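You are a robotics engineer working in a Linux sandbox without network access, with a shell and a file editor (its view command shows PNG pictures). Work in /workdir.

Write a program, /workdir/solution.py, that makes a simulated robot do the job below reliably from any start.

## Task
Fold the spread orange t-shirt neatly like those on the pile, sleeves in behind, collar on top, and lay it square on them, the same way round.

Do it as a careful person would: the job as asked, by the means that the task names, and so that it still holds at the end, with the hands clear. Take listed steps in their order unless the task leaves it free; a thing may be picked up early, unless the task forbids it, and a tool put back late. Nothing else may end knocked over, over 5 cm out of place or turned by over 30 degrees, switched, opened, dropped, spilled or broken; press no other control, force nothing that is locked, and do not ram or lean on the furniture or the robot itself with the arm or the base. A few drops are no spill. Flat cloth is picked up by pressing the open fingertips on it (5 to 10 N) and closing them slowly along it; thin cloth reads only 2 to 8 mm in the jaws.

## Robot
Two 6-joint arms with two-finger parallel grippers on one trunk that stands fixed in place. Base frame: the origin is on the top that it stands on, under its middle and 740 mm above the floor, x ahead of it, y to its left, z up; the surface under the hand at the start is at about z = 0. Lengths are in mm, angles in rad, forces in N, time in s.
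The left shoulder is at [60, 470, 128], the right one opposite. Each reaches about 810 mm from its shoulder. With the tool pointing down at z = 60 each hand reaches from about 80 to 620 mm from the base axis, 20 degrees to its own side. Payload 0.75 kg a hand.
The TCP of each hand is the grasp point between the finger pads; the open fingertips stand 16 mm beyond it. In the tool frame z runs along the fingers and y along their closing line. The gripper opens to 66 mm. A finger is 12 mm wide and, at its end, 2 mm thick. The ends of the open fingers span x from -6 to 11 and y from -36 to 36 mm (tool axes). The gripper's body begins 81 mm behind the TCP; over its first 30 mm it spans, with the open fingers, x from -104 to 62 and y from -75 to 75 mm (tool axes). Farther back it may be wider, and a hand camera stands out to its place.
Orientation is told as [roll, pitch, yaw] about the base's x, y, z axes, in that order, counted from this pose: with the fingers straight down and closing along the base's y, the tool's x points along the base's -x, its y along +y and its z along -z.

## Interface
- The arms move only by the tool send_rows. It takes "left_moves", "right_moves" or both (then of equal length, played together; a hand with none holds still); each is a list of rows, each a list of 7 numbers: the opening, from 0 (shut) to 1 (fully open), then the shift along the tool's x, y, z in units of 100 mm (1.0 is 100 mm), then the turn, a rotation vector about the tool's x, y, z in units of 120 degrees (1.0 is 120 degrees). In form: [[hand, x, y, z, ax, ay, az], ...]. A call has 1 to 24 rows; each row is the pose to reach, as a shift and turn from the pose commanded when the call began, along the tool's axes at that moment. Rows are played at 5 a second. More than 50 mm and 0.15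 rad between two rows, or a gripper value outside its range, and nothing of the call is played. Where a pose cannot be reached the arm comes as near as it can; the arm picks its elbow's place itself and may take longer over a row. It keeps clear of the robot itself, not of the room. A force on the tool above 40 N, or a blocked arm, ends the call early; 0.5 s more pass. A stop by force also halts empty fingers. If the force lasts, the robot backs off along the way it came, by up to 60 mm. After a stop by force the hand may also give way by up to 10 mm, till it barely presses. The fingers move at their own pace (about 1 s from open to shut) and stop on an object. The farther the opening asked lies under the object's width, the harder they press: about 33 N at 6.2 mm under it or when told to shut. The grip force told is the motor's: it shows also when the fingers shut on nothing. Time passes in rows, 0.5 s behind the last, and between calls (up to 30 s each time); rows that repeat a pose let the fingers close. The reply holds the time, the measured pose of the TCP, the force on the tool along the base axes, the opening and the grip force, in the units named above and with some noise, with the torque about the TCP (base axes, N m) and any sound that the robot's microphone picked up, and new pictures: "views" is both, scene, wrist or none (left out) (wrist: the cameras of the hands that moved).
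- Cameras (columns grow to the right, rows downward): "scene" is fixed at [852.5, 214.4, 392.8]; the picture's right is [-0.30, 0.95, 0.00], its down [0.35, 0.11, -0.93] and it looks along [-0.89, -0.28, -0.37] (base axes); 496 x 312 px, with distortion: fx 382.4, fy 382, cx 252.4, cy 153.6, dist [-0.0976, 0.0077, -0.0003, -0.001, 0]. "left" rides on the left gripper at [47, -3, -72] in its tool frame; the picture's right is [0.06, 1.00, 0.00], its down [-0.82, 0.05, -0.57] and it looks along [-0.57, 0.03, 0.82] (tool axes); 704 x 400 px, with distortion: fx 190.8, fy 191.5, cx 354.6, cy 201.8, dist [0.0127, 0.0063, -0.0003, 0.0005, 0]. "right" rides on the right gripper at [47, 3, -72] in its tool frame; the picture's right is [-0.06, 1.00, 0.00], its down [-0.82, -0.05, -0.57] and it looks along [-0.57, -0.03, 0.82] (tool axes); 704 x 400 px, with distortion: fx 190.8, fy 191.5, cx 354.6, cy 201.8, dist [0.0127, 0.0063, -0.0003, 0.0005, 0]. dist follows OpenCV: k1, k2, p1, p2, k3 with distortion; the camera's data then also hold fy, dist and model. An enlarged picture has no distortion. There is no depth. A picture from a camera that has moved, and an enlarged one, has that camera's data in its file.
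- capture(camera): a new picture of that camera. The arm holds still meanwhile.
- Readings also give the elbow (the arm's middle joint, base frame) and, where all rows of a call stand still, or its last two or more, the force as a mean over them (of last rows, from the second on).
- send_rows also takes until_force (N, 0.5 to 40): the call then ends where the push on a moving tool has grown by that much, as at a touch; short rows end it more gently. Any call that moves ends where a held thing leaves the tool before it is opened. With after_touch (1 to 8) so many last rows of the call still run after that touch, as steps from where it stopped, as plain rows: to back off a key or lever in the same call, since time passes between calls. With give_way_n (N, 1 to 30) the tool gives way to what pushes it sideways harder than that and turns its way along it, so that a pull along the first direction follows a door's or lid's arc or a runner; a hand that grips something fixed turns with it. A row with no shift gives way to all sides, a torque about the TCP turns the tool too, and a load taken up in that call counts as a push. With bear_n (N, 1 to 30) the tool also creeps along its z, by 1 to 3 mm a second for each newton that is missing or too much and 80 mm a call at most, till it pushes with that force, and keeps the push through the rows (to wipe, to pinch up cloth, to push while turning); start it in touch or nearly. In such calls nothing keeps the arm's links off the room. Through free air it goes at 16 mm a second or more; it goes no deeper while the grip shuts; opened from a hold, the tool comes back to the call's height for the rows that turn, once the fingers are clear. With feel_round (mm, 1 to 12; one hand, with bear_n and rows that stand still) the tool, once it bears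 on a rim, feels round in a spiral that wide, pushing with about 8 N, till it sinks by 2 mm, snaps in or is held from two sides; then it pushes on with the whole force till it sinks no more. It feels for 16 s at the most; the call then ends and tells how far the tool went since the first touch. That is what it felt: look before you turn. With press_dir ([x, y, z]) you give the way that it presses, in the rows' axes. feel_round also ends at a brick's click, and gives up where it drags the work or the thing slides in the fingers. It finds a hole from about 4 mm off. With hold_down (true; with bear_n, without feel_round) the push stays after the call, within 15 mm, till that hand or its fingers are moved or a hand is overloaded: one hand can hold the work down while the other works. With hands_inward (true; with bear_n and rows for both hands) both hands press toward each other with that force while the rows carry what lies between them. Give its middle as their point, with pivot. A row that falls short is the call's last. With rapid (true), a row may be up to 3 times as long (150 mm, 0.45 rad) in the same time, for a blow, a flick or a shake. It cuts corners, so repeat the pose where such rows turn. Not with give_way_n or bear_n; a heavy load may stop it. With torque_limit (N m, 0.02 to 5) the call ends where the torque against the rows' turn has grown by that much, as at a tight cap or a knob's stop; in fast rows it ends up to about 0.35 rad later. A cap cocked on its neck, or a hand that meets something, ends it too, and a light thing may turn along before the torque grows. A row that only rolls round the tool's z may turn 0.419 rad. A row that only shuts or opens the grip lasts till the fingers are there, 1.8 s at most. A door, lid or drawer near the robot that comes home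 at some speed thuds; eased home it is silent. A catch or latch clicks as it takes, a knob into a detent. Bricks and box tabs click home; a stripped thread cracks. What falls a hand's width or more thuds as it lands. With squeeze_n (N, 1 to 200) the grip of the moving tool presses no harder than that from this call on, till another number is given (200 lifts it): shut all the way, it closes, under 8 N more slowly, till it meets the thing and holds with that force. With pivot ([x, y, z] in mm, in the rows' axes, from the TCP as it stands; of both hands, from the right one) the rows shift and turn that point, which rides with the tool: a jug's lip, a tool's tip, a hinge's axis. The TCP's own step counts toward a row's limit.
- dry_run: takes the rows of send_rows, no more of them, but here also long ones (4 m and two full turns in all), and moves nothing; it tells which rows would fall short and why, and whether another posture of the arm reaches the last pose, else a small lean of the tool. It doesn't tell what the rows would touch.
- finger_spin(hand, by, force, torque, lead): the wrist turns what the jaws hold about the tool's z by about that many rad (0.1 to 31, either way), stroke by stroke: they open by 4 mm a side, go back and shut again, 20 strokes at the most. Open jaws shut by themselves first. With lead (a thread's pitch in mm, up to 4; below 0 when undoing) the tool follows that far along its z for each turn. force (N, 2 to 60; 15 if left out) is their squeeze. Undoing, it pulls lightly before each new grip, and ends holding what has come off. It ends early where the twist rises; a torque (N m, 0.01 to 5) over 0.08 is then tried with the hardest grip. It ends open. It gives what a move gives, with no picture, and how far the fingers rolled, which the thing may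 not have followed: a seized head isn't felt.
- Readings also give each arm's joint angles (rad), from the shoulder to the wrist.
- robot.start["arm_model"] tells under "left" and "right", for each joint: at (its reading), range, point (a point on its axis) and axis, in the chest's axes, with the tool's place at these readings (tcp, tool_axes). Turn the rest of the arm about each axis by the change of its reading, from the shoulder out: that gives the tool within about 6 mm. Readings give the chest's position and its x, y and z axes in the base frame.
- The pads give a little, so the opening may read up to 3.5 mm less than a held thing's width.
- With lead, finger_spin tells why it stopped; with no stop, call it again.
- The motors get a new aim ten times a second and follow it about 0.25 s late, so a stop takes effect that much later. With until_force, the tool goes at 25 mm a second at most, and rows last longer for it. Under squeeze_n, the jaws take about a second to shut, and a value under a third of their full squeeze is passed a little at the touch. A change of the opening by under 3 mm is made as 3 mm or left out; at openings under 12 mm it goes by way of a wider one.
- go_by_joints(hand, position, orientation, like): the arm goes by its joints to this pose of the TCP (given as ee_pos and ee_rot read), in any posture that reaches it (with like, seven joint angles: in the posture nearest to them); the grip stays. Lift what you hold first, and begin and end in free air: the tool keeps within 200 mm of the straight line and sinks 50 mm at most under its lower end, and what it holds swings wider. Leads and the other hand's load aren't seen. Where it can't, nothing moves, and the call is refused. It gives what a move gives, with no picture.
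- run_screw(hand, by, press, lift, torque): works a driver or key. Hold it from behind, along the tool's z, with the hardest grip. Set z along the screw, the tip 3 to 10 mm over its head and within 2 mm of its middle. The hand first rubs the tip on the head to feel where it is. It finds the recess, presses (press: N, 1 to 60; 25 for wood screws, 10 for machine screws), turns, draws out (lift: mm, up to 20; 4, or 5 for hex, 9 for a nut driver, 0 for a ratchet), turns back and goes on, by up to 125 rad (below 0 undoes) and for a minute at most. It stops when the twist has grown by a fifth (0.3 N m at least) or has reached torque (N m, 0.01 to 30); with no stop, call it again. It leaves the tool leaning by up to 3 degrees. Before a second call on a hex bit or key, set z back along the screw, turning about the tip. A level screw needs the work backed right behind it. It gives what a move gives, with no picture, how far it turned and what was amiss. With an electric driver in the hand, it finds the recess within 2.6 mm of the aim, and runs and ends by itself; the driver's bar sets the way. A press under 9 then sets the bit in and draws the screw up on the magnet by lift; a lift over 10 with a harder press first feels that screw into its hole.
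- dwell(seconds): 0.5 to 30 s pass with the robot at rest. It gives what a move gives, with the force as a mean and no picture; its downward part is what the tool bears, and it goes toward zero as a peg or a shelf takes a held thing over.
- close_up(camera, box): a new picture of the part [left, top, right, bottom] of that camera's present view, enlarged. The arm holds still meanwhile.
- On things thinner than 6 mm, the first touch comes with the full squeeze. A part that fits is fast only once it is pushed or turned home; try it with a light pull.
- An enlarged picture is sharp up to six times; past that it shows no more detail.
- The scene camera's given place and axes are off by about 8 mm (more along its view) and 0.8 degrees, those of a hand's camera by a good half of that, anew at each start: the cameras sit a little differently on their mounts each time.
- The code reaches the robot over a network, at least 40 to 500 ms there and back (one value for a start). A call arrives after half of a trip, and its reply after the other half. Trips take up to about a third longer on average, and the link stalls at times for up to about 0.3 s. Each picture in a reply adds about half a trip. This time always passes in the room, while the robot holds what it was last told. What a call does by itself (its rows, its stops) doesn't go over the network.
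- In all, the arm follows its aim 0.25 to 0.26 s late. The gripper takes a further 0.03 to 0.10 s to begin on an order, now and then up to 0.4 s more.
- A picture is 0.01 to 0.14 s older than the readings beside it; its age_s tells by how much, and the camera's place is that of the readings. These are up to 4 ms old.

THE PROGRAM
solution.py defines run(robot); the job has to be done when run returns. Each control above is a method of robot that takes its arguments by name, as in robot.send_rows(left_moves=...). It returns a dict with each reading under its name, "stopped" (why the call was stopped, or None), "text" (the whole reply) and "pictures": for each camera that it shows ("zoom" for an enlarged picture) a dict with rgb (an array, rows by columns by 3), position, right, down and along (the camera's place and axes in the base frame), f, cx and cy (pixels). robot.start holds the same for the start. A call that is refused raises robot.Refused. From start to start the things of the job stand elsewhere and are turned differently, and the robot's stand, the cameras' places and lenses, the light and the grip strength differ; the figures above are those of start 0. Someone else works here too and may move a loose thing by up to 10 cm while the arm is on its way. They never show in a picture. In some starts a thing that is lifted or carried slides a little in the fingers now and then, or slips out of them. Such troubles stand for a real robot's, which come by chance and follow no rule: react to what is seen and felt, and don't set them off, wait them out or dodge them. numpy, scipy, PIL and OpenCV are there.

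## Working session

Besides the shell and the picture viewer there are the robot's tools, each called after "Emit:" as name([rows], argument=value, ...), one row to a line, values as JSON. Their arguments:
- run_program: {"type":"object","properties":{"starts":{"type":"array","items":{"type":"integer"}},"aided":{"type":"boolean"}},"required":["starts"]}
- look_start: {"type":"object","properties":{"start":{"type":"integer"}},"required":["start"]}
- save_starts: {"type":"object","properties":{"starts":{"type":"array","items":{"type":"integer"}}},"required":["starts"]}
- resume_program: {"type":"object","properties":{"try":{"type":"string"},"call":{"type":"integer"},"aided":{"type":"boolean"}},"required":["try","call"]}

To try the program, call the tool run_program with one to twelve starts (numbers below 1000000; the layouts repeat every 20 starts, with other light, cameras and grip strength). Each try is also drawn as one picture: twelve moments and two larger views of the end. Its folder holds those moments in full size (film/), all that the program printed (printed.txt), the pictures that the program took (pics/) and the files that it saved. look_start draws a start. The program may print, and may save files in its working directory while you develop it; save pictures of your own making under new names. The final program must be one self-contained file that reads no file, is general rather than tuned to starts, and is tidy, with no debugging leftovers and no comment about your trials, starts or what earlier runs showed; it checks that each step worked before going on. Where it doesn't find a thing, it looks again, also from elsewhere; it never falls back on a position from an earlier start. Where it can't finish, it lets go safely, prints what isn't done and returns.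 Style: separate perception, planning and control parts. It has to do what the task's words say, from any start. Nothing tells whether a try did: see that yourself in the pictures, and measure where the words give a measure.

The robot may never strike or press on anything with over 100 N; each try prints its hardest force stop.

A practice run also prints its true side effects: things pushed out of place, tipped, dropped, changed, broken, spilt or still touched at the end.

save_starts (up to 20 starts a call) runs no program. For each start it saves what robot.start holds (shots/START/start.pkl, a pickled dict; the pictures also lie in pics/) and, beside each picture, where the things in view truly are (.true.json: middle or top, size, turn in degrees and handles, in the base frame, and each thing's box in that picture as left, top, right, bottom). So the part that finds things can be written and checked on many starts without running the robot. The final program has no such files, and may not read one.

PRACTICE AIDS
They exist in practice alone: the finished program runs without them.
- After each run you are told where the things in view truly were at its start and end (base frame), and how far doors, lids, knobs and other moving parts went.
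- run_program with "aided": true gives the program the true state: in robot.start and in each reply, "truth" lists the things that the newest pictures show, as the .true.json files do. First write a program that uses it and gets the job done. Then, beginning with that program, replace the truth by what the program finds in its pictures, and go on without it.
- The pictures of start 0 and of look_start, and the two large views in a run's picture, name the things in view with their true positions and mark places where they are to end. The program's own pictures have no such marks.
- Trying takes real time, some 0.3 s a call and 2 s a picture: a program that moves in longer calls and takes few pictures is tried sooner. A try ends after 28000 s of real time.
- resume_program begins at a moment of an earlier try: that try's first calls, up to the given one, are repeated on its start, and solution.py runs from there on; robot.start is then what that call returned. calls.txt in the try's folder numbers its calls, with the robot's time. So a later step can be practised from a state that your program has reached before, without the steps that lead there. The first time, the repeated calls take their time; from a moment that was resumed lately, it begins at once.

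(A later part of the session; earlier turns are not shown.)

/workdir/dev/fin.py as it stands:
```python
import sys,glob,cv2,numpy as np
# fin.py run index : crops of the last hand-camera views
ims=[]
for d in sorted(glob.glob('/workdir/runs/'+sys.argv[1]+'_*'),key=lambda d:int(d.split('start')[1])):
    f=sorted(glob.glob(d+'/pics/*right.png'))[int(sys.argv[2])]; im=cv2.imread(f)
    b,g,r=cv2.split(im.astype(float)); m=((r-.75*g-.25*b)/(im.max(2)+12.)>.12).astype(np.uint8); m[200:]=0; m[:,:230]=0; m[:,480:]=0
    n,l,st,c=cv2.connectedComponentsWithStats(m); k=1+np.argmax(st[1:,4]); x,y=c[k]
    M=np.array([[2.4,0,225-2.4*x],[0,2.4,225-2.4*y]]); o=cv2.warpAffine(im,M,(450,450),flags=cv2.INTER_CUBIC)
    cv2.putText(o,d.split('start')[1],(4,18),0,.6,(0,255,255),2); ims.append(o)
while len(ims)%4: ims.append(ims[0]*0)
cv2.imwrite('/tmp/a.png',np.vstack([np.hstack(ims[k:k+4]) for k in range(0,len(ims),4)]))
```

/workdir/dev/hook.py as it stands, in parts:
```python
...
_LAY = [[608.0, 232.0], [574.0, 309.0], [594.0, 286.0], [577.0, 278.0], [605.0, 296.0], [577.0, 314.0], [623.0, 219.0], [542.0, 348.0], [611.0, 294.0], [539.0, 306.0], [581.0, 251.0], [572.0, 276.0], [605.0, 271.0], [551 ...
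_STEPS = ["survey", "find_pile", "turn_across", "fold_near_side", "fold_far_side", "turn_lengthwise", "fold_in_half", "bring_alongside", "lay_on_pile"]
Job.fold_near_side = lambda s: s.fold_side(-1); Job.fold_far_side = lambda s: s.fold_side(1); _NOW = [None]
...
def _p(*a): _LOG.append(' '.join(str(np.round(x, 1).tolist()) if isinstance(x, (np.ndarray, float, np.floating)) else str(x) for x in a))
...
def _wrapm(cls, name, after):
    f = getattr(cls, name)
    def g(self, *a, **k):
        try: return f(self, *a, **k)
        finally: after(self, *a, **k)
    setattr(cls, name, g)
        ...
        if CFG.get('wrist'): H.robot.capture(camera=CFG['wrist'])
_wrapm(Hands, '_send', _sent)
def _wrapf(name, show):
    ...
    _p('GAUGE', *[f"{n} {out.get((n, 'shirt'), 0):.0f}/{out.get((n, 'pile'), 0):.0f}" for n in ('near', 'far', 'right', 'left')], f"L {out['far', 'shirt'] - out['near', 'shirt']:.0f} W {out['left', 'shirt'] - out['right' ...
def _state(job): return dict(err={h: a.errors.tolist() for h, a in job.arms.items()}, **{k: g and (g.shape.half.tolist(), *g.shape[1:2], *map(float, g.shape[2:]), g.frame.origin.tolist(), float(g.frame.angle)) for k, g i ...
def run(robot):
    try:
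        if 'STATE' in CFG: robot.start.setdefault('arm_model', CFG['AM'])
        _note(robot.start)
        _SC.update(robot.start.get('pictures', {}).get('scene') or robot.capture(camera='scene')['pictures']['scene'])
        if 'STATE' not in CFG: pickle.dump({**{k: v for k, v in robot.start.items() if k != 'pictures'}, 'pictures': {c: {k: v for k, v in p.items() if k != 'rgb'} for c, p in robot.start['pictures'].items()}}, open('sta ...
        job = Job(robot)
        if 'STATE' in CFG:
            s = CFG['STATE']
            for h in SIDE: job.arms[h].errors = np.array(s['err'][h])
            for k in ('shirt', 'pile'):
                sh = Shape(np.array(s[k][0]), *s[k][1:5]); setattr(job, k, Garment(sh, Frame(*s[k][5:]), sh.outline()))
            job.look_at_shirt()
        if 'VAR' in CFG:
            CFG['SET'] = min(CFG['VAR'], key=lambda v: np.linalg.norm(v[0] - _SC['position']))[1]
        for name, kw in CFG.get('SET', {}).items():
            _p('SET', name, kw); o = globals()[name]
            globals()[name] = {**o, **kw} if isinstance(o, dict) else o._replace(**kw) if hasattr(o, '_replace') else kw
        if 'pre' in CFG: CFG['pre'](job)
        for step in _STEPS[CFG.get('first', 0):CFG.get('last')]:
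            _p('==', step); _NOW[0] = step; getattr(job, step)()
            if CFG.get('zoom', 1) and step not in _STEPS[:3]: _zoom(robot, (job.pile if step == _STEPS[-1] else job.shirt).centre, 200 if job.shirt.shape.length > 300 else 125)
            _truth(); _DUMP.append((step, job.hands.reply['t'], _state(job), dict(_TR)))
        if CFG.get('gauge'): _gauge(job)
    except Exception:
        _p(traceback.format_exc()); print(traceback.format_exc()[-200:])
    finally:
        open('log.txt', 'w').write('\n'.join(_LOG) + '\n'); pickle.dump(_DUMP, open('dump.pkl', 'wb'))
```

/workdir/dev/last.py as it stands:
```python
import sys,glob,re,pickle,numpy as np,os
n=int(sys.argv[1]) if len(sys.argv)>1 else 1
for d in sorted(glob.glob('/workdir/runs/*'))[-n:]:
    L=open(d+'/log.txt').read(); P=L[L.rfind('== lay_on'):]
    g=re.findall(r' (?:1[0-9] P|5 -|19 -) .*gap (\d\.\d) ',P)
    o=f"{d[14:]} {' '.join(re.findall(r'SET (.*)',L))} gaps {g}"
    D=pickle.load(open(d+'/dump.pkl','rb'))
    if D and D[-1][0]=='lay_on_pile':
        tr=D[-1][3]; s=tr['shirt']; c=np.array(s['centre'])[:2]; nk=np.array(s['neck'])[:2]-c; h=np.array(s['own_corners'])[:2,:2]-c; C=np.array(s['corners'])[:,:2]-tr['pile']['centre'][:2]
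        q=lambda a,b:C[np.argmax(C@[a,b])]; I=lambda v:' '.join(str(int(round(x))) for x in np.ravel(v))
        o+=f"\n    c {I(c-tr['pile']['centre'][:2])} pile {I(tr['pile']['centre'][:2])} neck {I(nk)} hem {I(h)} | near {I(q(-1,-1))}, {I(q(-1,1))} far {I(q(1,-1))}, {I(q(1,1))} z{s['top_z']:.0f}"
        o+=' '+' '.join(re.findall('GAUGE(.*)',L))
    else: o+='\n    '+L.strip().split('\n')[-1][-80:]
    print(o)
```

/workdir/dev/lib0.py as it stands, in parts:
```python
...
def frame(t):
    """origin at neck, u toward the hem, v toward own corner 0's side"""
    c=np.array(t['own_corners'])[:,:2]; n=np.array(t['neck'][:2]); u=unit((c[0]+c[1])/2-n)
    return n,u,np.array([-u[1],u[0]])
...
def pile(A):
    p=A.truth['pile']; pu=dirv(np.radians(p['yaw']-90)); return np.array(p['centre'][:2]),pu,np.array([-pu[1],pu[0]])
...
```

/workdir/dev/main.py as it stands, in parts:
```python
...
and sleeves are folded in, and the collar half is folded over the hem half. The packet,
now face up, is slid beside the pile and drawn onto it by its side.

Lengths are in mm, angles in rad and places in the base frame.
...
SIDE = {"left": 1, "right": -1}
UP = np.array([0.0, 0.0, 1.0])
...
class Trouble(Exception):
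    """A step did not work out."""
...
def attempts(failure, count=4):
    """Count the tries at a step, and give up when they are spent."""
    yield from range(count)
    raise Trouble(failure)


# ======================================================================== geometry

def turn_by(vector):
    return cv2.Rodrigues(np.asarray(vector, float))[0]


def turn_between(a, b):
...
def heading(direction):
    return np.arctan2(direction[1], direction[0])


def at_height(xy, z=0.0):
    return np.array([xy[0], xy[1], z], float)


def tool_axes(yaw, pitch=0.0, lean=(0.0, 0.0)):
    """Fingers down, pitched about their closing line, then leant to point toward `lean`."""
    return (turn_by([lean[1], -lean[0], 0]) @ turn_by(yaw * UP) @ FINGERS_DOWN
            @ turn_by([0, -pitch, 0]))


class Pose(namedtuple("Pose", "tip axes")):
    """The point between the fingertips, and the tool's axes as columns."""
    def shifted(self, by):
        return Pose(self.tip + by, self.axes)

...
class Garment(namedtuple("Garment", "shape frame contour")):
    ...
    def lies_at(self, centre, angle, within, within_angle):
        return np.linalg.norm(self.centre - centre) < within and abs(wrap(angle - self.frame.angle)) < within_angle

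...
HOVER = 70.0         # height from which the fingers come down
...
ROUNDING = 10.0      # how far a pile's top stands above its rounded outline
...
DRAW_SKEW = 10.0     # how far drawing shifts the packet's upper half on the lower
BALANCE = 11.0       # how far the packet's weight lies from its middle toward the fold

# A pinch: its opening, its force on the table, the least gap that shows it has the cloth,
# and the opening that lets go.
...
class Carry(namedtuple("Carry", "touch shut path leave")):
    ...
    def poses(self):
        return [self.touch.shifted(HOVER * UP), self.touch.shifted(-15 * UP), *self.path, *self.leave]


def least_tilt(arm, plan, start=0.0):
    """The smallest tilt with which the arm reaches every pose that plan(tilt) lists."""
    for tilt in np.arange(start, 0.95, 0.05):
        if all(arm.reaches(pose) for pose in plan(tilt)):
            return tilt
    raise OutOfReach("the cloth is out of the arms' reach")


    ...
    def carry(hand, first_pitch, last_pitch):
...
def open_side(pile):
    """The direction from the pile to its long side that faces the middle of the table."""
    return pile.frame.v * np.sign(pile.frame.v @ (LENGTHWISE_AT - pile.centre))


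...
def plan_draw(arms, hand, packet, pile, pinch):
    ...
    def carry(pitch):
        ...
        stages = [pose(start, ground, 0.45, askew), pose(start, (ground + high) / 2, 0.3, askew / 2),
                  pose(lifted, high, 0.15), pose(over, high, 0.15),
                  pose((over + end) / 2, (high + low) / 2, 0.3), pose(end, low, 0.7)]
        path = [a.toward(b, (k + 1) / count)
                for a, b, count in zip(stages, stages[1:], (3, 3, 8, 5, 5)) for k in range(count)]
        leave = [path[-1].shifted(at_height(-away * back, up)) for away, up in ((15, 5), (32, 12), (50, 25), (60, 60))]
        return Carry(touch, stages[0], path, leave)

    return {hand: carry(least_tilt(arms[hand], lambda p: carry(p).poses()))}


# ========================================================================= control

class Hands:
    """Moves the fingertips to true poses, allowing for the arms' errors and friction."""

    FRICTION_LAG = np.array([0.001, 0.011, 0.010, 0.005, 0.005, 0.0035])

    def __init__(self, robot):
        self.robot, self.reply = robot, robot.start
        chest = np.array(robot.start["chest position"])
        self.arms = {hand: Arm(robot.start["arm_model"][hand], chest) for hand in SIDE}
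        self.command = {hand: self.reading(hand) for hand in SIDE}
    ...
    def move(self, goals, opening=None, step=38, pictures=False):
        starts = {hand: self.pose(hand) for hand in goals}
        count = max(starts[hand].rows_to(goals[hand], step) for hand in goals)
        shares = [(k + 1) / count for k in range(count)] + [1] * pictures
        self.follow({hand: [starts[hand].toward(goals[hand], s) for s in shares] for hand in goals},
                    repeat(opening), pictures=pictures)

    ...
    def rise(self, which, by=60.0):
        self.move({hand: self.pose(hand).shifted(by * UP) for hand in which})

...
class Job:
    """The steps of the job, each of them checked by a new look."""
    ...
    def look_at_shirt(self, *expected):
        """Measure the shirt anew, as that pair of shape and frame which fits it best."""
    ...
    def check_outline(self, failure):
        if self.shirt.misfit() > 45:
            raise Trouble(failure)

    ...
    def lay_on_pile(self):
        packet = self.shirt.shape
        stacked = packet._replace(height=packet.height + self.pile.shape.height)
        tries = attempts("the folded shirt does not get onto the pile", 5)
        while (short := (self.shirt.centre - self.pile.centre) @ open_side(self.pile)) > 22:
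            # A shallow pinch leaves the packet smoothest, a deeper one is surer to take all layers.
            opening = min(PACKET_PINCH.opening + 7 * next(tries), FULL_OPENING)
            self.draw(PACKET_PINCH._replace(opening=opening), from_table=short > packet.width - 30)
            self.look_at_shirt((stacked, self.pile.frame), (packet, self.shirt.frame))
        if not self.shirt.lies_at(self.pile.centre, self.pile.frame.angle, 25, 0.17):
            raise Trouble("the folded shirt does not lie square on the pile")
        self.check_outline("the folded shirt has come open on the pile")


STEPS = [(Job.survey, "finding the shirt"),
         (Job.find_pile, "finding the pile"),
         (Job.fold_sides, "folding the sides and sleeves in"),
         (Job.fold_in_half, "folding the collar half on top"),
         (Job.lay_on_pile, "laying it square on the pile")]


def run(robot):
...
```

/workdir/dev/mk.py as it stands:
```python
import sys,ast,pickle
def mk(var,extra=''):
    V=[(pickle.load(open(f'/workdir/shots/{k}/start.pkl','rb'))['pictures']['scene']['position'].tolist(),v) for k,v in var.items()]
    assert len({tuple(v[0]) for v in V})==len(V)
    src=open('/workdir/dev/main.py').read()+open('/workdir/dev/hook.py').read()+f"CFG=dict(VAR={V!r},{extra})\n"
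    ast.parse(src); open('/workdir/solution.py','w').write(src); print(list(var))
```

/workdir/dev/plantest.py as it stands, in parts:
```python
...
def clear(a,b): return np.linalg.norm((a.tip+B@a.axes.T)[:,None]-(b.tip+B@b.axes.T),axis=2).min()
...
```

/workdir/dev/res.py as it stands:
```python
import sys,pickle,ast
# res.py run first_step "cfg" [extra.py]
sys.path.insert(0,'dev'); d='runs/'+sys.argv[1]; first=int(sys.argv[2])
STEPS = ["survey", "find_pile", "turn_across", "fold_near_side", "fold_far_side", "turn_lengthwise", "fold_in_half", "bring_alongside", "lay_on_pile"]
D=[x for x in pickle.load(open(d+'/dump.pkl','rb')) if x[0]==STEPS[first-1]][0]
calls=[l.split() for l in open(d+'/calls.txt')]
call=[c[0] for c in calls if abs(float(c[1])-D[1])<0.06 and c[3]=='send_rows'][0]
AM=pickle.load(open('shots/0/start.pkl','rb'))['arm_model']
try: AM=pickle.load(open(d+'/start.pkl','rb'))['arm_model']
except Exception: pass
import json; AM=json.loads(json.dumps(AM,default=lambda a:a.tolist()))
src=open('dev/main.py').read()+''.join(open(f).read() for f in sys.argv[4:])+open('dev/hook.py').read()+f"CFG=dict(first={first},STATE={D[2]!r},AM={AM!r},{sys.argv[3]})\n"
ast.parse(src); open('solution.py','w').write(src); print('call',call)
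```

View /tmp/a.png

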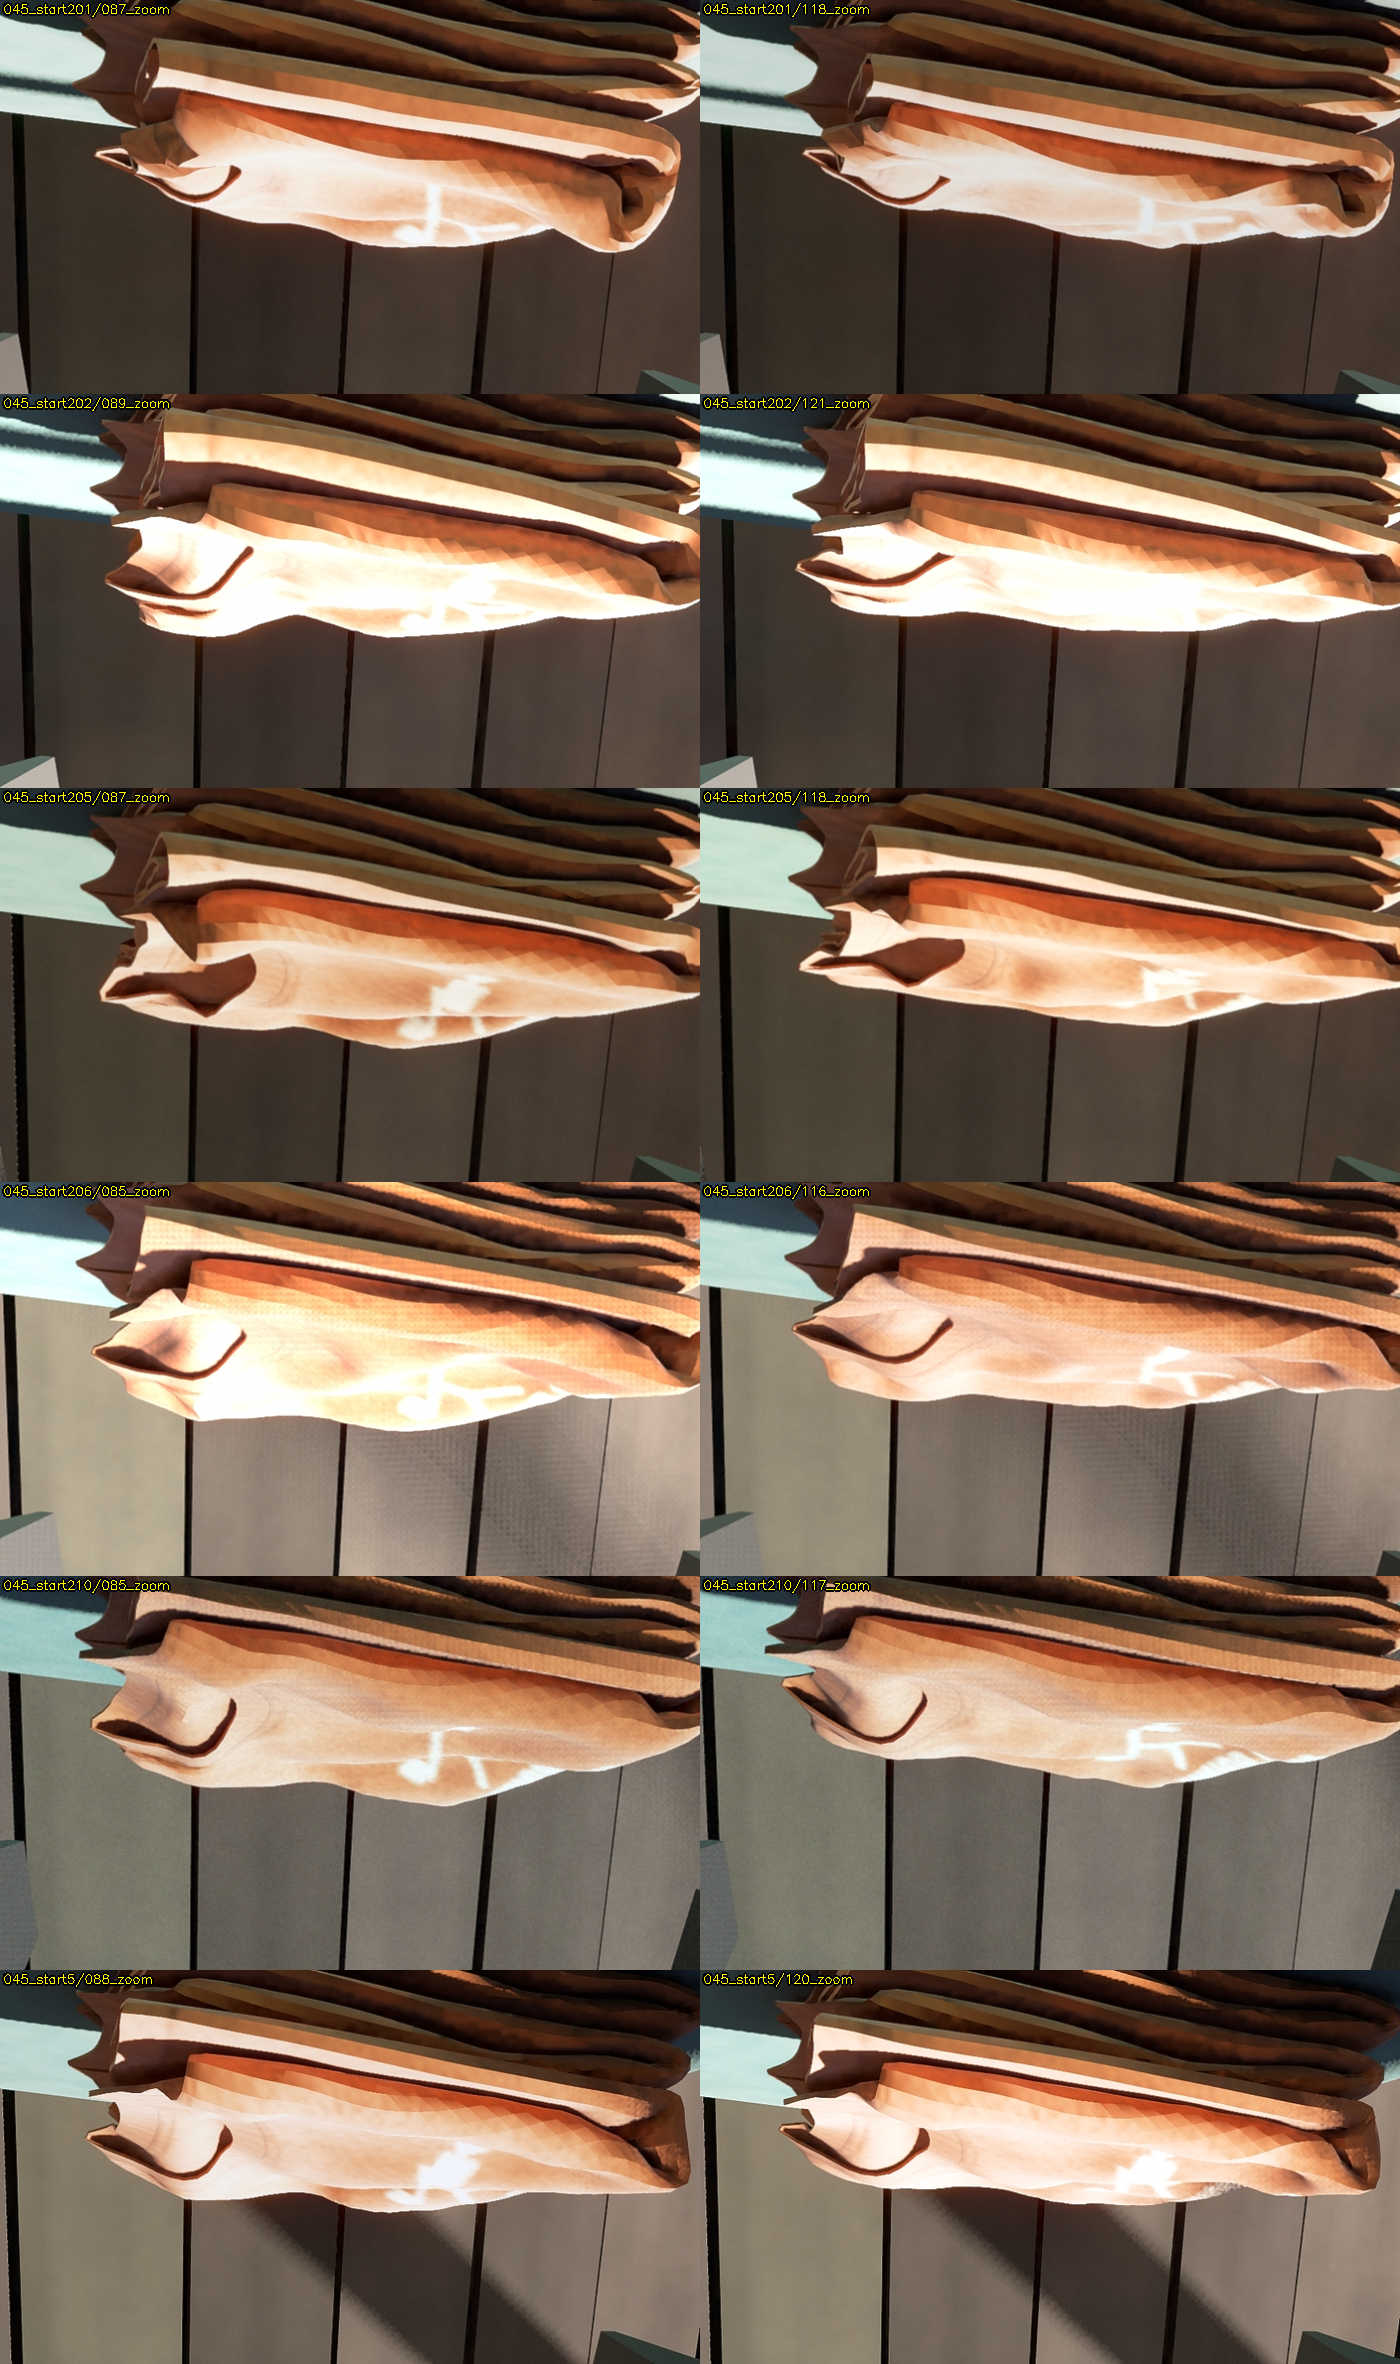

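```bash
cd /workdir; python3 dev/fin.py 045 -2; python3 -c "
import cv2; a=cv2.imread('/tmp/a.png'); cv2.imwrite('/tmp/a.png',cv2.resize(a,None,fx=.8,fy=.8,interpolation=cv2.INTER_AREA))"; sed -n '/== pat/,$p' runs/045_start205/log.txt | cut -c1-170
```

```text
== pat
  178.6 r 14 - [367.6, -336.9, 384.6] err [0.3, -0.8, 0.4] F [2.9, 1.2, 2.4] gap 2.9 
  181.6 l 11 - [331.3, -15.9, 132.5] err [-2.5, 2.5, -5.6] F [-1.9, 1.3, 0.5] gap 66.0 
   TRUTH {'corners': [[342, -195, 50], [355, -386, 67], [534, -387, 65], [550, -210, 59]], 'top_z': 81, 'own_corners': [[347, -325, 59], [341, -252, 52], [429, -329, 57],
  184.8 l 11 - [300.0, 250.0, 200.0] err [-0.9, 1.3, 1.3] F [-1.0, 0.7, -1.6] gap 3.0 
  187.0 r 8 - [374.6, -346.4, 109.8] err [-0.6, -0.5, 0.7] F [0.2, -0.3, 0.9] gap 45.4 
  188.6 r 4 - [374.6, -346.4, 49.8] err [0.3, -1.0, 0.7] F [-0.8, 0.3, 5.4] gap 45.4 
  189.6 r 2 - [374.6, -346.4, 109.8] err [-0.8, -0.9, 1.6] F [0.4, 0.2, -1.4] gap 45.4 
  192.0 r 7 - [437.7, -351.7, 109.8] err [-0.2, 0.9, 0.6] F [-2.5, -0.7, -1.0] gap 45.4 
  193.4 r 4 - [437.7, -351.7, 49.8] err [0.8, 0.8, 1.7] F [-2.0, 0.2, 7.4] gap 45.4 
  194.4 r 2 - [437.7, -351.7, 109.8] err [-0.5, 0.7, 0.6] F [-0.6, -0.4, -1.0] gap 45.4 
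  196.7 r 7 - [502.5, -342.9, 109.8] err [-1.4, 0.7, -1.8] F [-3.4, -0.5, -0.4] gap 45.4 
  198.1 r 4 - [502.5, -342.9, 49.8] err [0.8, 0.2, 0.8] F [1.1, 0.5, 5.5] gap 45.4 
  199.2 r 2 - [502.5, -342.9, 109.8] err [1.5, 0.8, -1.9] F [0.4, 0.6, -1.9] gap 45.4 
  200.6 r 3 - [499.9, -249.9, 109.8] err [-1.8, 3.0, -1.8] F [-2.7, -1.6, -1.0] gap 45.4 
  202.1 r 4 - [499.9, -249.9, 49.8] err [-3.8, 0.8, 0.7] F [0.3, -0.3, 2.6] gap 45.4 
  203.1 r 2 - [499.9, -249.9, 109.8] err [-1.7, 0.5, -1.6] F [0.2, 0.8, -1.8] gap 45.4 
  204.8 r 4 - [372.0, -253.5, 109.8] err [0.9, 0.7, -1.6] F [1.8, 1.7, -0.1] gap 45.4 
  206.2 r 4 - [372.0, -253.5, 49.8] err [-0.7, -1.0, -0.1] F [1.1, -0.2, 2.6] gap 45.4 
  207.3 r 2 - [372.0, -253.5, 109.8] err [-0.2, -0.5, -0.4] F [-0.2, 0.9, -0.6] gap 45.4 
  209.7 r 7 - [430.9, -286.9, 109.8] err [1.0, -0.2, 0.5] F [-2.2, -2.0, -1.1] gap 45.4 
  211.1 r 4 - [430.9, -286.9, 49.8] err [0.9, -0.7, 1.0] F [-0.1, 0.3, 3.5] gap 45.4 
  212.2 r 2 - [430.9, -286.9, 109.8] err [2.8, -0.8, -0.4] F [0.3, 0.4, -2.1] gap 45.4 
PATS [81.0, 80.0, 79.0, 74.0, 73.0, 73.0, 72.0] [55.0, 54.0, 54.0, 53.0, 53.0, 53.0, 53.0] [0.0, 0.0, -2.0]
  214.6 r 8 - [367.6, -336.9, 384.6] err [-0.4, -0.7, 0.0] F [-2.9, -1.9, -2.9] gap 2.9 
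  217.7 l 11 - [331.3, -15.9, 132.5] err [-3.9, 2.0, -4.3] F [-1.8, 2.8, 0.8] gap 66.0 
   TRUTH {'corners': [[342, -195, 51], [352, -387, 60], [537, -386, 65], [550, -210, 58]], 'top_z': 72, 'own_corners': [[347, -326, 58], [341, -252, 52], [428, -328, 57],
  220.9 l 11 - [300.0, 250.0, 200.0] err [1.3, -0.4, 6.3] F [-1.2, 1.9, -0.8] gap 3.0 
  222.1 r 3 - [367.7, -294.2, 384.6] err [1.7, -0.4, -2.9] F [-2.2, -2.0, -3.4] gap 2.9 
  222.1 l 3 - [300.0, 250.0, 200.0] err [1.7, 0.9, 5.9] F [-0.6, 0.0, 0.1] gap 3.0 
  226.0 r 15 - [401.0, -246.3, 328.7] err [0.2, -0.0, 1.8] F [-2.8, -2.4, -3.0] gap 2.9 
search [ 352. -295.] 6.29 score 0.47 cpu 0.0
measure c [ 436.  -293.1] neck [ 347.8 -293.6] a 0.3 WLH [192.  207.1  55.7] misfit 13.3 ext [ -24. -105.] [205. 104.] cpu 0.1
   TRUTH {'corners': [[342, -195, 51], [352, -387, 60], [537, -386, 65], [550, -210, 58]], 'top_z': 72, 'own_corners': [[347, -326, 58], [341, -252, 52], [428, -328, 57],
```

View /tmp/a.png

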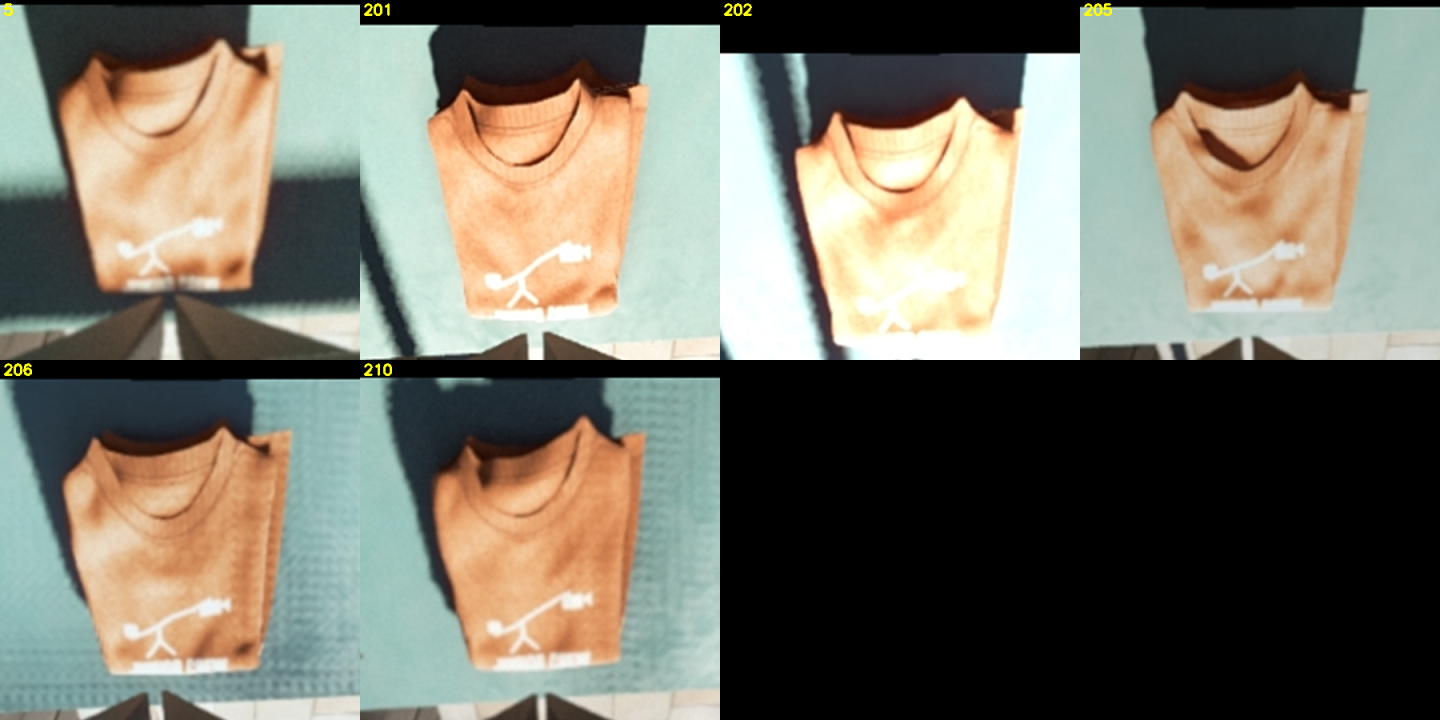

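```bash
cd /workdir; python3 - <<'E'
s=open('dev/main.py').read()
def rep(a,b):
    global s
    assert s.count(a)==1,a
    s=s.replace(a,b)
rep('''now face up, is slid beside the pile and drawn onto it by its side.
''','''now face up, is slid beside the pile, drawn onto it by its side and patted flat.
''')
rep('''    return {hand: carry(least_tilt(arms[hand], lambda p: carry(p).poses()))}

''','''    return {hand: carry(least_tilt(arms[hand], lambda p: carry(p).poses()))}


def plan_pats(arms, hand, pile):
    """Poses of the open fingertips that press the humps out of a packet lying on the pile."""
    yaw = heading(open_side(pile)) + SIDE[hand] * np.pi / 2
    places = [pile.centre + u * pile.shape.length * pile.frame.u + v * pile.shape.width * open_side(pile)
              for v in (-0.27, 0.25) for u in (-0.27, 0.05, 0.32)]

    def plan(pitch):
        return [Pose(at_height(xy, pile.shape.height + ROUNDING + PRESSED), tool_axes(yaw, pitch)) for xy in places]
    return plan(least_tilt(arms[hand], plan))

''')
rep('''BALANCE = 11.0       # how far the packet's weight lies from its middle toward the fold
''','''BALANCE = 11.0       # how far the packet's weight lies from its middle toward the fold
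PRESSED = 8.0        # the packet's thickness under a light touch
''')
rep('''            self.look_at_shirt((stacked, self.pile.frame), (packet, self.shirt.frame))
        if not self.shirt.lies_at(self.pile.centre, self.pile.frame.angle, 25, 0.17):
            raise Trouble("the folded shirt does not lie square on the pile")
        self.check_outline("the folded shirt has come open on the pile")
''','''            self.look_at_shirt((stacked, self.pile.frame), (packet, self.shirt.frame))
        self.check_on_pile()

    def pat_flat(self):
        hand = self.pile_hand
        for pose in plan_pats(self.arms, hand, self.pile):
            self.hands.move({hand: pose.shifted(HOVER * UP)}, opening=45)
            with suppress(CutShort):
                self.hands.move({hand: pose}, step=18)
            self.hands.rise([hand])
        self.look_at_shirt()
        self.check_on_pile()
''')
rep('''            raise Trouble(failure)

    # ---- handling
''','''            raise Trouble(failure)

    def check_on_pile(self):
        if not self.shirt.lies_at(self.pile.centre, self.pile.frame.angle, 25, 0.17):
            raise Trouble("the folded shirt does not lie square on the pile")
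        self.check_outline("the folded shirt has come open on the pile")

    # ---- handling
''')
rep('''         (Job.lay_on_pile, "laying it square on the pile")]''','''         (Job.lay_on_pile, "laying it square on the pile"),
         (Job.pat_flat, "patting it flat")]''')
open('dev/main.py','w').write(s)
h=open('dev/hook.py').read()
h=h.replace('"bring_alongside", "lay_on_pile"]','"bring_alongside", "lay_on_pile", "pat_flat"]')
h=h.replace('''_wrapm(Hands, '_send', _sent)''','''_DROP = {}; _CNT = [None]
_send0 = Hands._send
def _send1(H, rows, o):
    if 'bear_n' in o: _CNT[0] = 0 if list(rows[-1].values())[0][1] < 1 else None
    elif _CNT[0] is not None:
        _CNT[0] += 1
        if _DROP.get('step') == _NOW[0] and _DROP['call'] == _CNT[0]:
            k = _DROP['row']; r = rows[k]
            rows = rows[:k] + [{h: (p, 30 if h[0] in _DROP['hands'] else g) for h, (p, g) in r.items()}] * 5 + [r] * 3 + rows[k:][::1 if len(rows) < 17 else 2][:-1] + rows[-1:]
            _p('DROP', _DROP, len(rows)); _DROP.clear()
    return _send0(H, rows, o)
Hands._send = _send1
_wrapm(Hands, '_send', _sent)''')
h=h.replace("(job.pile if step == _STEPS[-1] else job.shirt)","job.shirt")
open('dev/hook.py','w').write(h)
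E
sed -i 's/"bring_alongside", "lay_on_pile"\]/"bring_alongside", "lay_on_pile", "pat_flat"]/' dev/res.py; sed -i "s/D\[-1\]\[0\]=='lay_on_pile'/D[-1][0] in('lay_on_pile','pat_flat')/" dev/last.py
cd dev; python3 - <<'E'
from mk import mk
D=lambda step,call,row,hands:{'_DROP':dict(step=step,call=call,row=row,hands=hands)}
mk({0:D('fold_near_side',1,4,'l'),1:D('fold_near_side',1,4,'r'),2:D('fold_near_side',2,2,'l'),3:D('fold_near_side',2,2,'r'),
4:D('fold_far_side',2,2,'l'),5:D('fold_far_side',2,2,'r'),6:D('fold_in_half',1,4,'r'),7:D('fold_in_half',2,2,'l'),8:D('fold_in_half',2,6,'r'),
9:D('lay_on_pile',1,4,'r'),10:D('lay_on_pile',2,6,'r'),11:D('lay_on_pile',2,10,'r')},'zoom=0')
E
```

```text
[0, 1, 2, 3, 4, 5, 6, 7, 8, 9, 10, 11]
```

Emit:
run_program(starts=[0,1,2,3,4,5,6,7,8,9,10,11], aided=true)

```text
start 0: the program ran to its end; ended at 222 s after 87 calls; force stops 0; side effects: none; picture: runs/046_start0/film.png
truly, at the start (base frame, mm): orange t-shirt middle [374.0, 69.0, 2.0], its own corners (two of the hem, then the upper outer ends) [[608.0, 232.0, 2.0], [603.0, -101.0, 2.0], [255.0, -181.0, 3.0], [263.0, 323.0, 3.0]], the middle of its top edge [171.0, 72.0, 2.0], 100% lying open; folded orange t-shirt middle [437.0, -347.0, 31.0], turned 91.0 degrees; folded orange t-shirt middle [439.0, -350.0, 10.0], turned 89.0 degrees
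truly, at the end (base frame, mm): orange t-shirt middle [445.0, -346.0, 53.0], its own corners (two of the hem, then the upper outer ends) [[339.0, -382.0, 50.0], [345.0, -302.0, 55.0], [427.0, -351.0, 57.0], [456.0, -358.0, 47.0]], the middle of its top edge [344.0, -349.0, 56.0], 28% lying open; folded orange t-shirt middle [437.0, -351.0, 31.0], turned 91.0 degrees; folded orange t-shirt middle [439.0, -351.0, 10.0], turned 89.0 degrees

start 1: the program ran to its end; ended at 224 s after 88 calls; force stops 0; side effects: none; picture: runs/046_start1/film.png
truly, at the start (base frame, mm): orange t-shirt middle [364.0, 116.0, 2.0], its own corners (two of the hem, then the upper outer ends) [[574.0, 309.0, 2.0], [613.0, -22.0, 2.0], [280.0, -147.0, 3.0], [220.0, 354.0, 3.0]], the middle of its top edge [163.0, 93.0, 2.0], 100% lying open; folded orange t-shirt middle [437.0, -297.0, 31.0], turned 91.0 degrees; folded orange t-shirt middle [439.0, -300.0, 10.0], turned 89.0 degrees
truly, at the end (base frame, mm): orange t-shirt middle [445.0, -300.0, 53.0], its own corners (two of the hem, then the upper outer ends) [[339.0, -336.0, 52.0], [340.0, -257.0, 52.0], [427.0, -320.0, 51.0], [451.0, -270.0, 46.0]], the middle of its top edge [341.0, -305.0, 56.0], 27% lying open; folded orange t-shirt middle [437.0, -297.0, 31.0], turned 91.0 degrees; folded orange t-shirt middle [439.0, -300.0, 10.0], turned 89.0 degrees

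start 2: the program ran to its end; ended at 109 s after 40 calls; force stops 0; side effects: none; picture: runs/046_start2/film.png
truly, at the start (base frame, mm): orange t-shirt middle [356.0, 129.0, 2.0], its own corners (two of the hem, then the upper outer ends) [[594.0, 286.0, 2.0], [580.0, -47.0, 2.0], [231.0, -118.0, 3.0], [252.0, 386.0, 3.0]], the middle of its top edge [153.0, 138.0, 2.0], 100% lying open; folded orange t-shirt middle [437.0, -297.0, 31.0], turned 91.0 degrees; folded orange t-shirt middle [439.0, -300.0, 10.0], turned 89.0 degrees
truly, at the end (base frame, mm): orange t-shirt middle [314.0, 58.0, 5.0], its own corners (two of the hem, then the upper outer ends) [[492.0, -154.0, 2.0], [285.0, -154.0, 21.0], [213.0, 153.0, 25.0], [534.0, 202.0, 2.0]], the middle of its top edge [274.0, 254.0, 2.0], 86% lying open; folded orange t-shirt middle [437.0, -297.0, 31.0], turned 91.0 degrees; folded orange t-shirt middle [439.0, -300.0, 10.0], turned 89.0 degrees
 not stay folded in"):
             ~~~~~~~~^^^^^^^^^^^^^^^^^^^^^^^^^^^^^^^^^^
  File "solution.py", line 41, in attempts
    raise Trouble(failure)
<run_path>.Trouble: a side does not stay folded in

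start 3: the program ran to its end; ended at 206 s after 79 calls; force stops 0; side effects: none; picture: runs/046_start3/film.png
truly, at the start (base frame, mm): orange t-shirt middle [341.0, 117.0, 2.0], its own corners (two of the hem, then the upper outer ends) [[577.0, 278.0, 2.0], [568.0, -55.0, 2.0], [219.0, -132.0, 3.0], [233.0, 372.0, 3.0]], the middle of its top edge [138.0, 122.0, 2.0], 100% lying open; folded orange t-shirt middle [437.0, -297.0, 31.0], turned 91.0 degrees; folded orange t-shirt middle [439.0, -300.0, 10.0], turned 89.0 degrees
truly, at the end (base frame, mm): orange t-shirt middle [447.0, -298.0, 53.0], its own corners (two of the hem, then the upper outer ends) [[345.0, -340.0, 58.0], [336.0, -225.0, 48.0], [429.0, -332.0, 58.0], [474.0, -317.0, 47.0]], the middle of its top edge [346.0, -305.0, 49.0], 27% lying open; folded orange t-shirt middle [437.0, -298.0, 31.0], turned 91.0 degrees; folded orange t-shirt middle [439.0, -300.0, 10.0], turned 89.0 degrees

start 4: the program ran to its end; ended at 250 s after 90 calls; force stops 0; side effects: none; picture: runs/046_start4/film.png
truly, at the start (base frame, mm): orange t-shirt middle [351.0, 167.0, 2.0], its own corners (two of the hem, then the upper outer ends) [[605.0, 296.0, 2.0], [554.0, -33.0, 2.0], [198.0, -65.0, 3.0], [277.0, 434.0, 3.0]], the middle of its top edge [151.0, 198.0, 2.0], 100% lying open; folded orange t-shirt middle [437.0, -297.0, 31.0], turned 91.0 degrees; folded orange t-shirt middle [439.0, -300.0, 10.0], turned 89.0 degrees
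truly, at the end (base frame, mm): orange t-shirt middle [455.0, -299.0, 56.0], its own corners (two of the hem, then the upper outer ends) [[350.0, -332.0, 48.0], [338.0, -280.0, 54.0], [448.0, -338.0, 62.0], [441.0, -255.0, 57.0]], the middle of its top edge [357.0, -309.0, 60.0], 20% lying open; folded orange t-shirt middle [437.0, -297.0, 31.0], turned 91.0 degrees; folded orange t-shirt middle [439.0, -300.0, 10.0], turned 89.0 degrees

start 5: the program ran to its end; ended at 220 s after 80 calls; force stops 0; side effects: none; picture: runs/046_start5/film.png
truly, at the start (base frame, mm): orange t-shirt middle [352.0, 139.0, 2.0], its own corners (two of the hem, then the upper outer ends) [[577.0, 314.0, 2.0], [590.0, -18.0, 2.0], [247.0, -118.0, 3.0], [227.0, 386.0, 3.0]], the middle of its top edge [149.0, 131.0, 2.0], 100% lying open; folded orange t-shirt middle [437.0, -297.0, 31.0], turned 91.0 degrees; folded orange t-shirt middle [439.0, -300.0, 10.0], turned 89.0 degrees
truly, at the end (base frame, mm): orange t-shirt middle [450.0, -295.0, 53.0], its own corners (two of the hem, then the upper outer ends) [[348.0, -343.0, 49.0], [343.0, -259.0, 52.0], [433.0, -328.0, 51.0], [457.0, -302.0, 46.0]], the middle of its top edge [349.0, -300.0, 54.0], 27% lying open; folded orange t-shirt middle [437.0, -299.0, 31.0], turned 91.0 degrees; folded orange t-shirt middle [439.0, -300.0, 10.0], turned 89.0 degrees

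start 6: the program ran to its end; ended at 130 s after 43 calls; force stops 0; side effects: none; picture: runs/046_start6/film.png
truly, at the start (base frame, mm): orange t-shirt middle [390.0, 55.0, 2.0], its own corners (two of the hem, then the upper outer ends) [[623.0, 219.0, 2.0], [619.0, -114.0, 2.0], [272.0, -196.0, 3.0], [278.0, 309.0, 3.0]], the middle of its top edge [187.0, 58.0, 2.0], 100% lying open; folded orange t-shirt middle [437.0, -347.0, 31.0], turned 91.0 degrees; folded orange t-shirt middle [439.0, -350.0, 10.0], turned 89.0 degrees
truly, at the end (base frame, mm): orange t-shirt middle [344.0, 0.0, 9.0], its own corners (two of the hem, then the upper outer ends) [[132.0, -33.0, 17.0], [127.0, 26.0, 13.0], [448.0, -10.0, 19.0], [400.0, 27.0, 20.0]], the middle of its top edge [478.0, 35.0, 33.0], 46% lying open
^^^^^^^^^^^^^^^^^^^^^^^^^^^^^^
  File "solution.py", line 535, in plan_slide
    raise OutOfReach("the shirt lies out of the arms' reach")
<run_path>.OutOfReach: the shirt lies out of the arms' reach

start 7: the program ran to its end; ended at 251 s after 80 calls; force stops 0; side effects: none; picture: runs/046_start7/film.png
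truly, at the start (base frame, mm): orange t-shirt middle [333.0, 154.0, 2.0], its own corners (two of the hem, then the upper outer ends) [[542.0, 348.0, 2.0], [583.0, 17.0, 2.0], [250.0, -110.0, 3.0], [188.0, 391.0, 3.0]], the middle of its top edge [132.0, 130.0, 2.0], 100% lying open; folded orange t-shirt middle [437.0, -297.0, 31.0], turned 91.0 degrees; folded orange t-shirt middle [439.0, -300.0, 10.0], turned 89.0 degrees
truly, at the end (base frame, mm): orange t-shirt middle [459.0, -300.0, 56.0], its own corners (two of the hem, then the upper outer ends) [[340.0, -333.0, 65.0], [327.0, -254.0, 58.0], [456.0, -348.0, 57.0], [460.0, -278.0, 47.0]], the middle of its top edge [397.0, -298.0, 55.0], 27% lying open; folded orange t-shirt middle [437.0, -297.0, 31.0], turned 91.0 degrees; folded orange t-shirt middle [439.0, -300.0, 10.0], turned 89.0 degrees

start 8: the program ran to its end; ended at 232 s after 80 calls; force stops 0; side effects: none; picture: runs/046_start8/film.png
truly, at the start (base frame, mm): orange t-shirt middle [385.0, 120.0, 2.0], its own corners (two of the hem, then the upper outer ends) [[611.0, 294.0, 2.0], [622.0, -39.0, 2.0], [278.0, -136.0, 3.0], [262.0, 368.0, 3.0]], the middle of its top edge [182.0, 113.0, 2.0], 100% lying open; folded orange t-shirt middle [437.0, -297.0, 31.0], turned 91.0 degrees; folded orange t-shirt middle [439.0, -300.0, 10.0], turned 89.0 degrees
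truly, at the end (base frame, mm): orange t-shirt middle [451.0, -294.0, 53.0], its own corners (two of the hem, then the upper outer ends) [[349.0, -350.0, 43.0], [327.0, -262.0, 58.0], [437.0, -322.0, 51.0], [445.0, -247.0, 51.0]], the middle of its top edge [361.0, -299.0, 57.0], 27% lying open; folded orange t-shirt middle [437.0, -297.0, 31.0], turned 91.0 degrees; folded orange t-shirt middle [439.0, -300.0, 10.0], turned 89.0 degrees

start 9: the program ran to its end; ended at 263 s after 92 calls; force stops 0; side effects: none; picture: runs/046_start9/film.png
truly, at the start (base frame, mm): orange t-shirt middle [331.0, 111.0, 2.0], its own corners (two of the hem, then the upper outer ends) [[539.0, 306.0, 2.0], [582.0, -24.0, 2.0], [250.0, -154.0, 3.0], [185.0, 347.0, 3.0]], the middle of its top edge [130.0, 85.0, 2.0], 100% lying open; folded orange t-shirt middle [437.0, -297.0, 31.0], turned 91.0 degrees; folded orange t-shirt middle [439.0, -300.0, 10.0], turned 89.0 degrees
truly, at the end (base frame, mm): orange t-shirt middle [447.0, -291.0, 53.0], its own corners (two of the hem, then the upper outer ends) [[344.0, -339.0, 47.0], [336.0, -265.0, 55.0], [437.0, -313.0, 50.0], [438.0, -275.0, 46.0]], the middle of its top edge [346.0, -296.0, 55.0], 27% lying open; folded orange t-shirt middle [437.0, -299.0, 31.0], turned 91.0 degrees; folded orange t-shirt middle [439.0, -300.0, 10.0], turned 89.0 degrees

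start 10: the program ran to its end; ended at 183 s after 56 calls; force stops 0; side effects: crew tee is still touched; picture: runs/046_start10/film.png
truly, at the start (base frame, mm): orange t-shirt middle [332.0, 112.0, 2.0], its own corners (two of the hem, then the upper outer ends) [[581.0, 251.0, 2.0], [543.0, -80.0, 2.0], [189.0, -126.0, 3.0], [246.0, 375.0, 3.0]], the middle of its top edge [130.0, 135.0, 2.0], 100% lying open; folded orange t-shirt middle [437.0, -297.0, 31.0], turned 91.0 degrees; folded orange t-shirt middle [439.0, -300.0, 10.0], turned 89.0 degrees
truly, at the end (base frame, mm): orange t-shirt middle [441.0, -88.0, 38.0], its own corners (two of the hem, then the upper outer ends) [[345.0, -128.0, 36.0], [344.0, -85.0, 18.0], [421.0, -111.0, 55.0], [427.0, -56.0, 9.0]], the middle of its top edge [339.0, -95.0, 27.0], 20% lying open; folded orange t-shirt middle [437.0, -297.0, 31.0], turned 91.0 degrees; folded orange t-shirt middle [439.0, -300.0, 10.0], turned 89.0 degrees
           ~~~~~~~~~~~~^^
Refused: row 20 steps farther than a row can; nothing moved

start 11: the program ran to its end; ended at 156 s after 57 calls; force stops 0; side effects: crew tee is still touched; picture: runs/046_start11/film.png
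truly, at the start (base frame, mm): orange t-shirt middle [345.0, 103.0, 2.0], its own corners (two of the hem, then the upper outer ends) [[572.0, 276.0, 2.0], [581.0, -57.0, 2.0], [237.0, -153.0, 3.0], [223.0, 352.0, 3.0]], the middle of its top edge [142.0, 97.0, 2.0], 100% lying open; folded orange t-shirt middle [437.0, -297.0, 31.0], turned 91.0 degrees; folded orange t-shirt middle [439.0, -300.0, 10.0], turned 89.0 degrees
truly, at the end (base frame, mm): orange t-shirt middle [450.0, -86.0, 38.0], its own corners (two of the hem, then the upper outer ends) [[348.0, -124.0, 39.0], [345.0, -68.0, 11.0], [435.0, -102.0, 44.0], [452.0, -84.0, 15.0]], the middle of its top edge [349.0, -94.0, 26.0], 21% lying open; folded orange t-shirt middle [437.0, -297.0, 31.0], turned 91.0 degrees; folded orange t-shirt middle [439.0, -300.0, 10.0], turned 89.0 degrees
           ~~~~~~~~~~~~^^
Refused: row 22 steps farther than a row can; nothing moved
```

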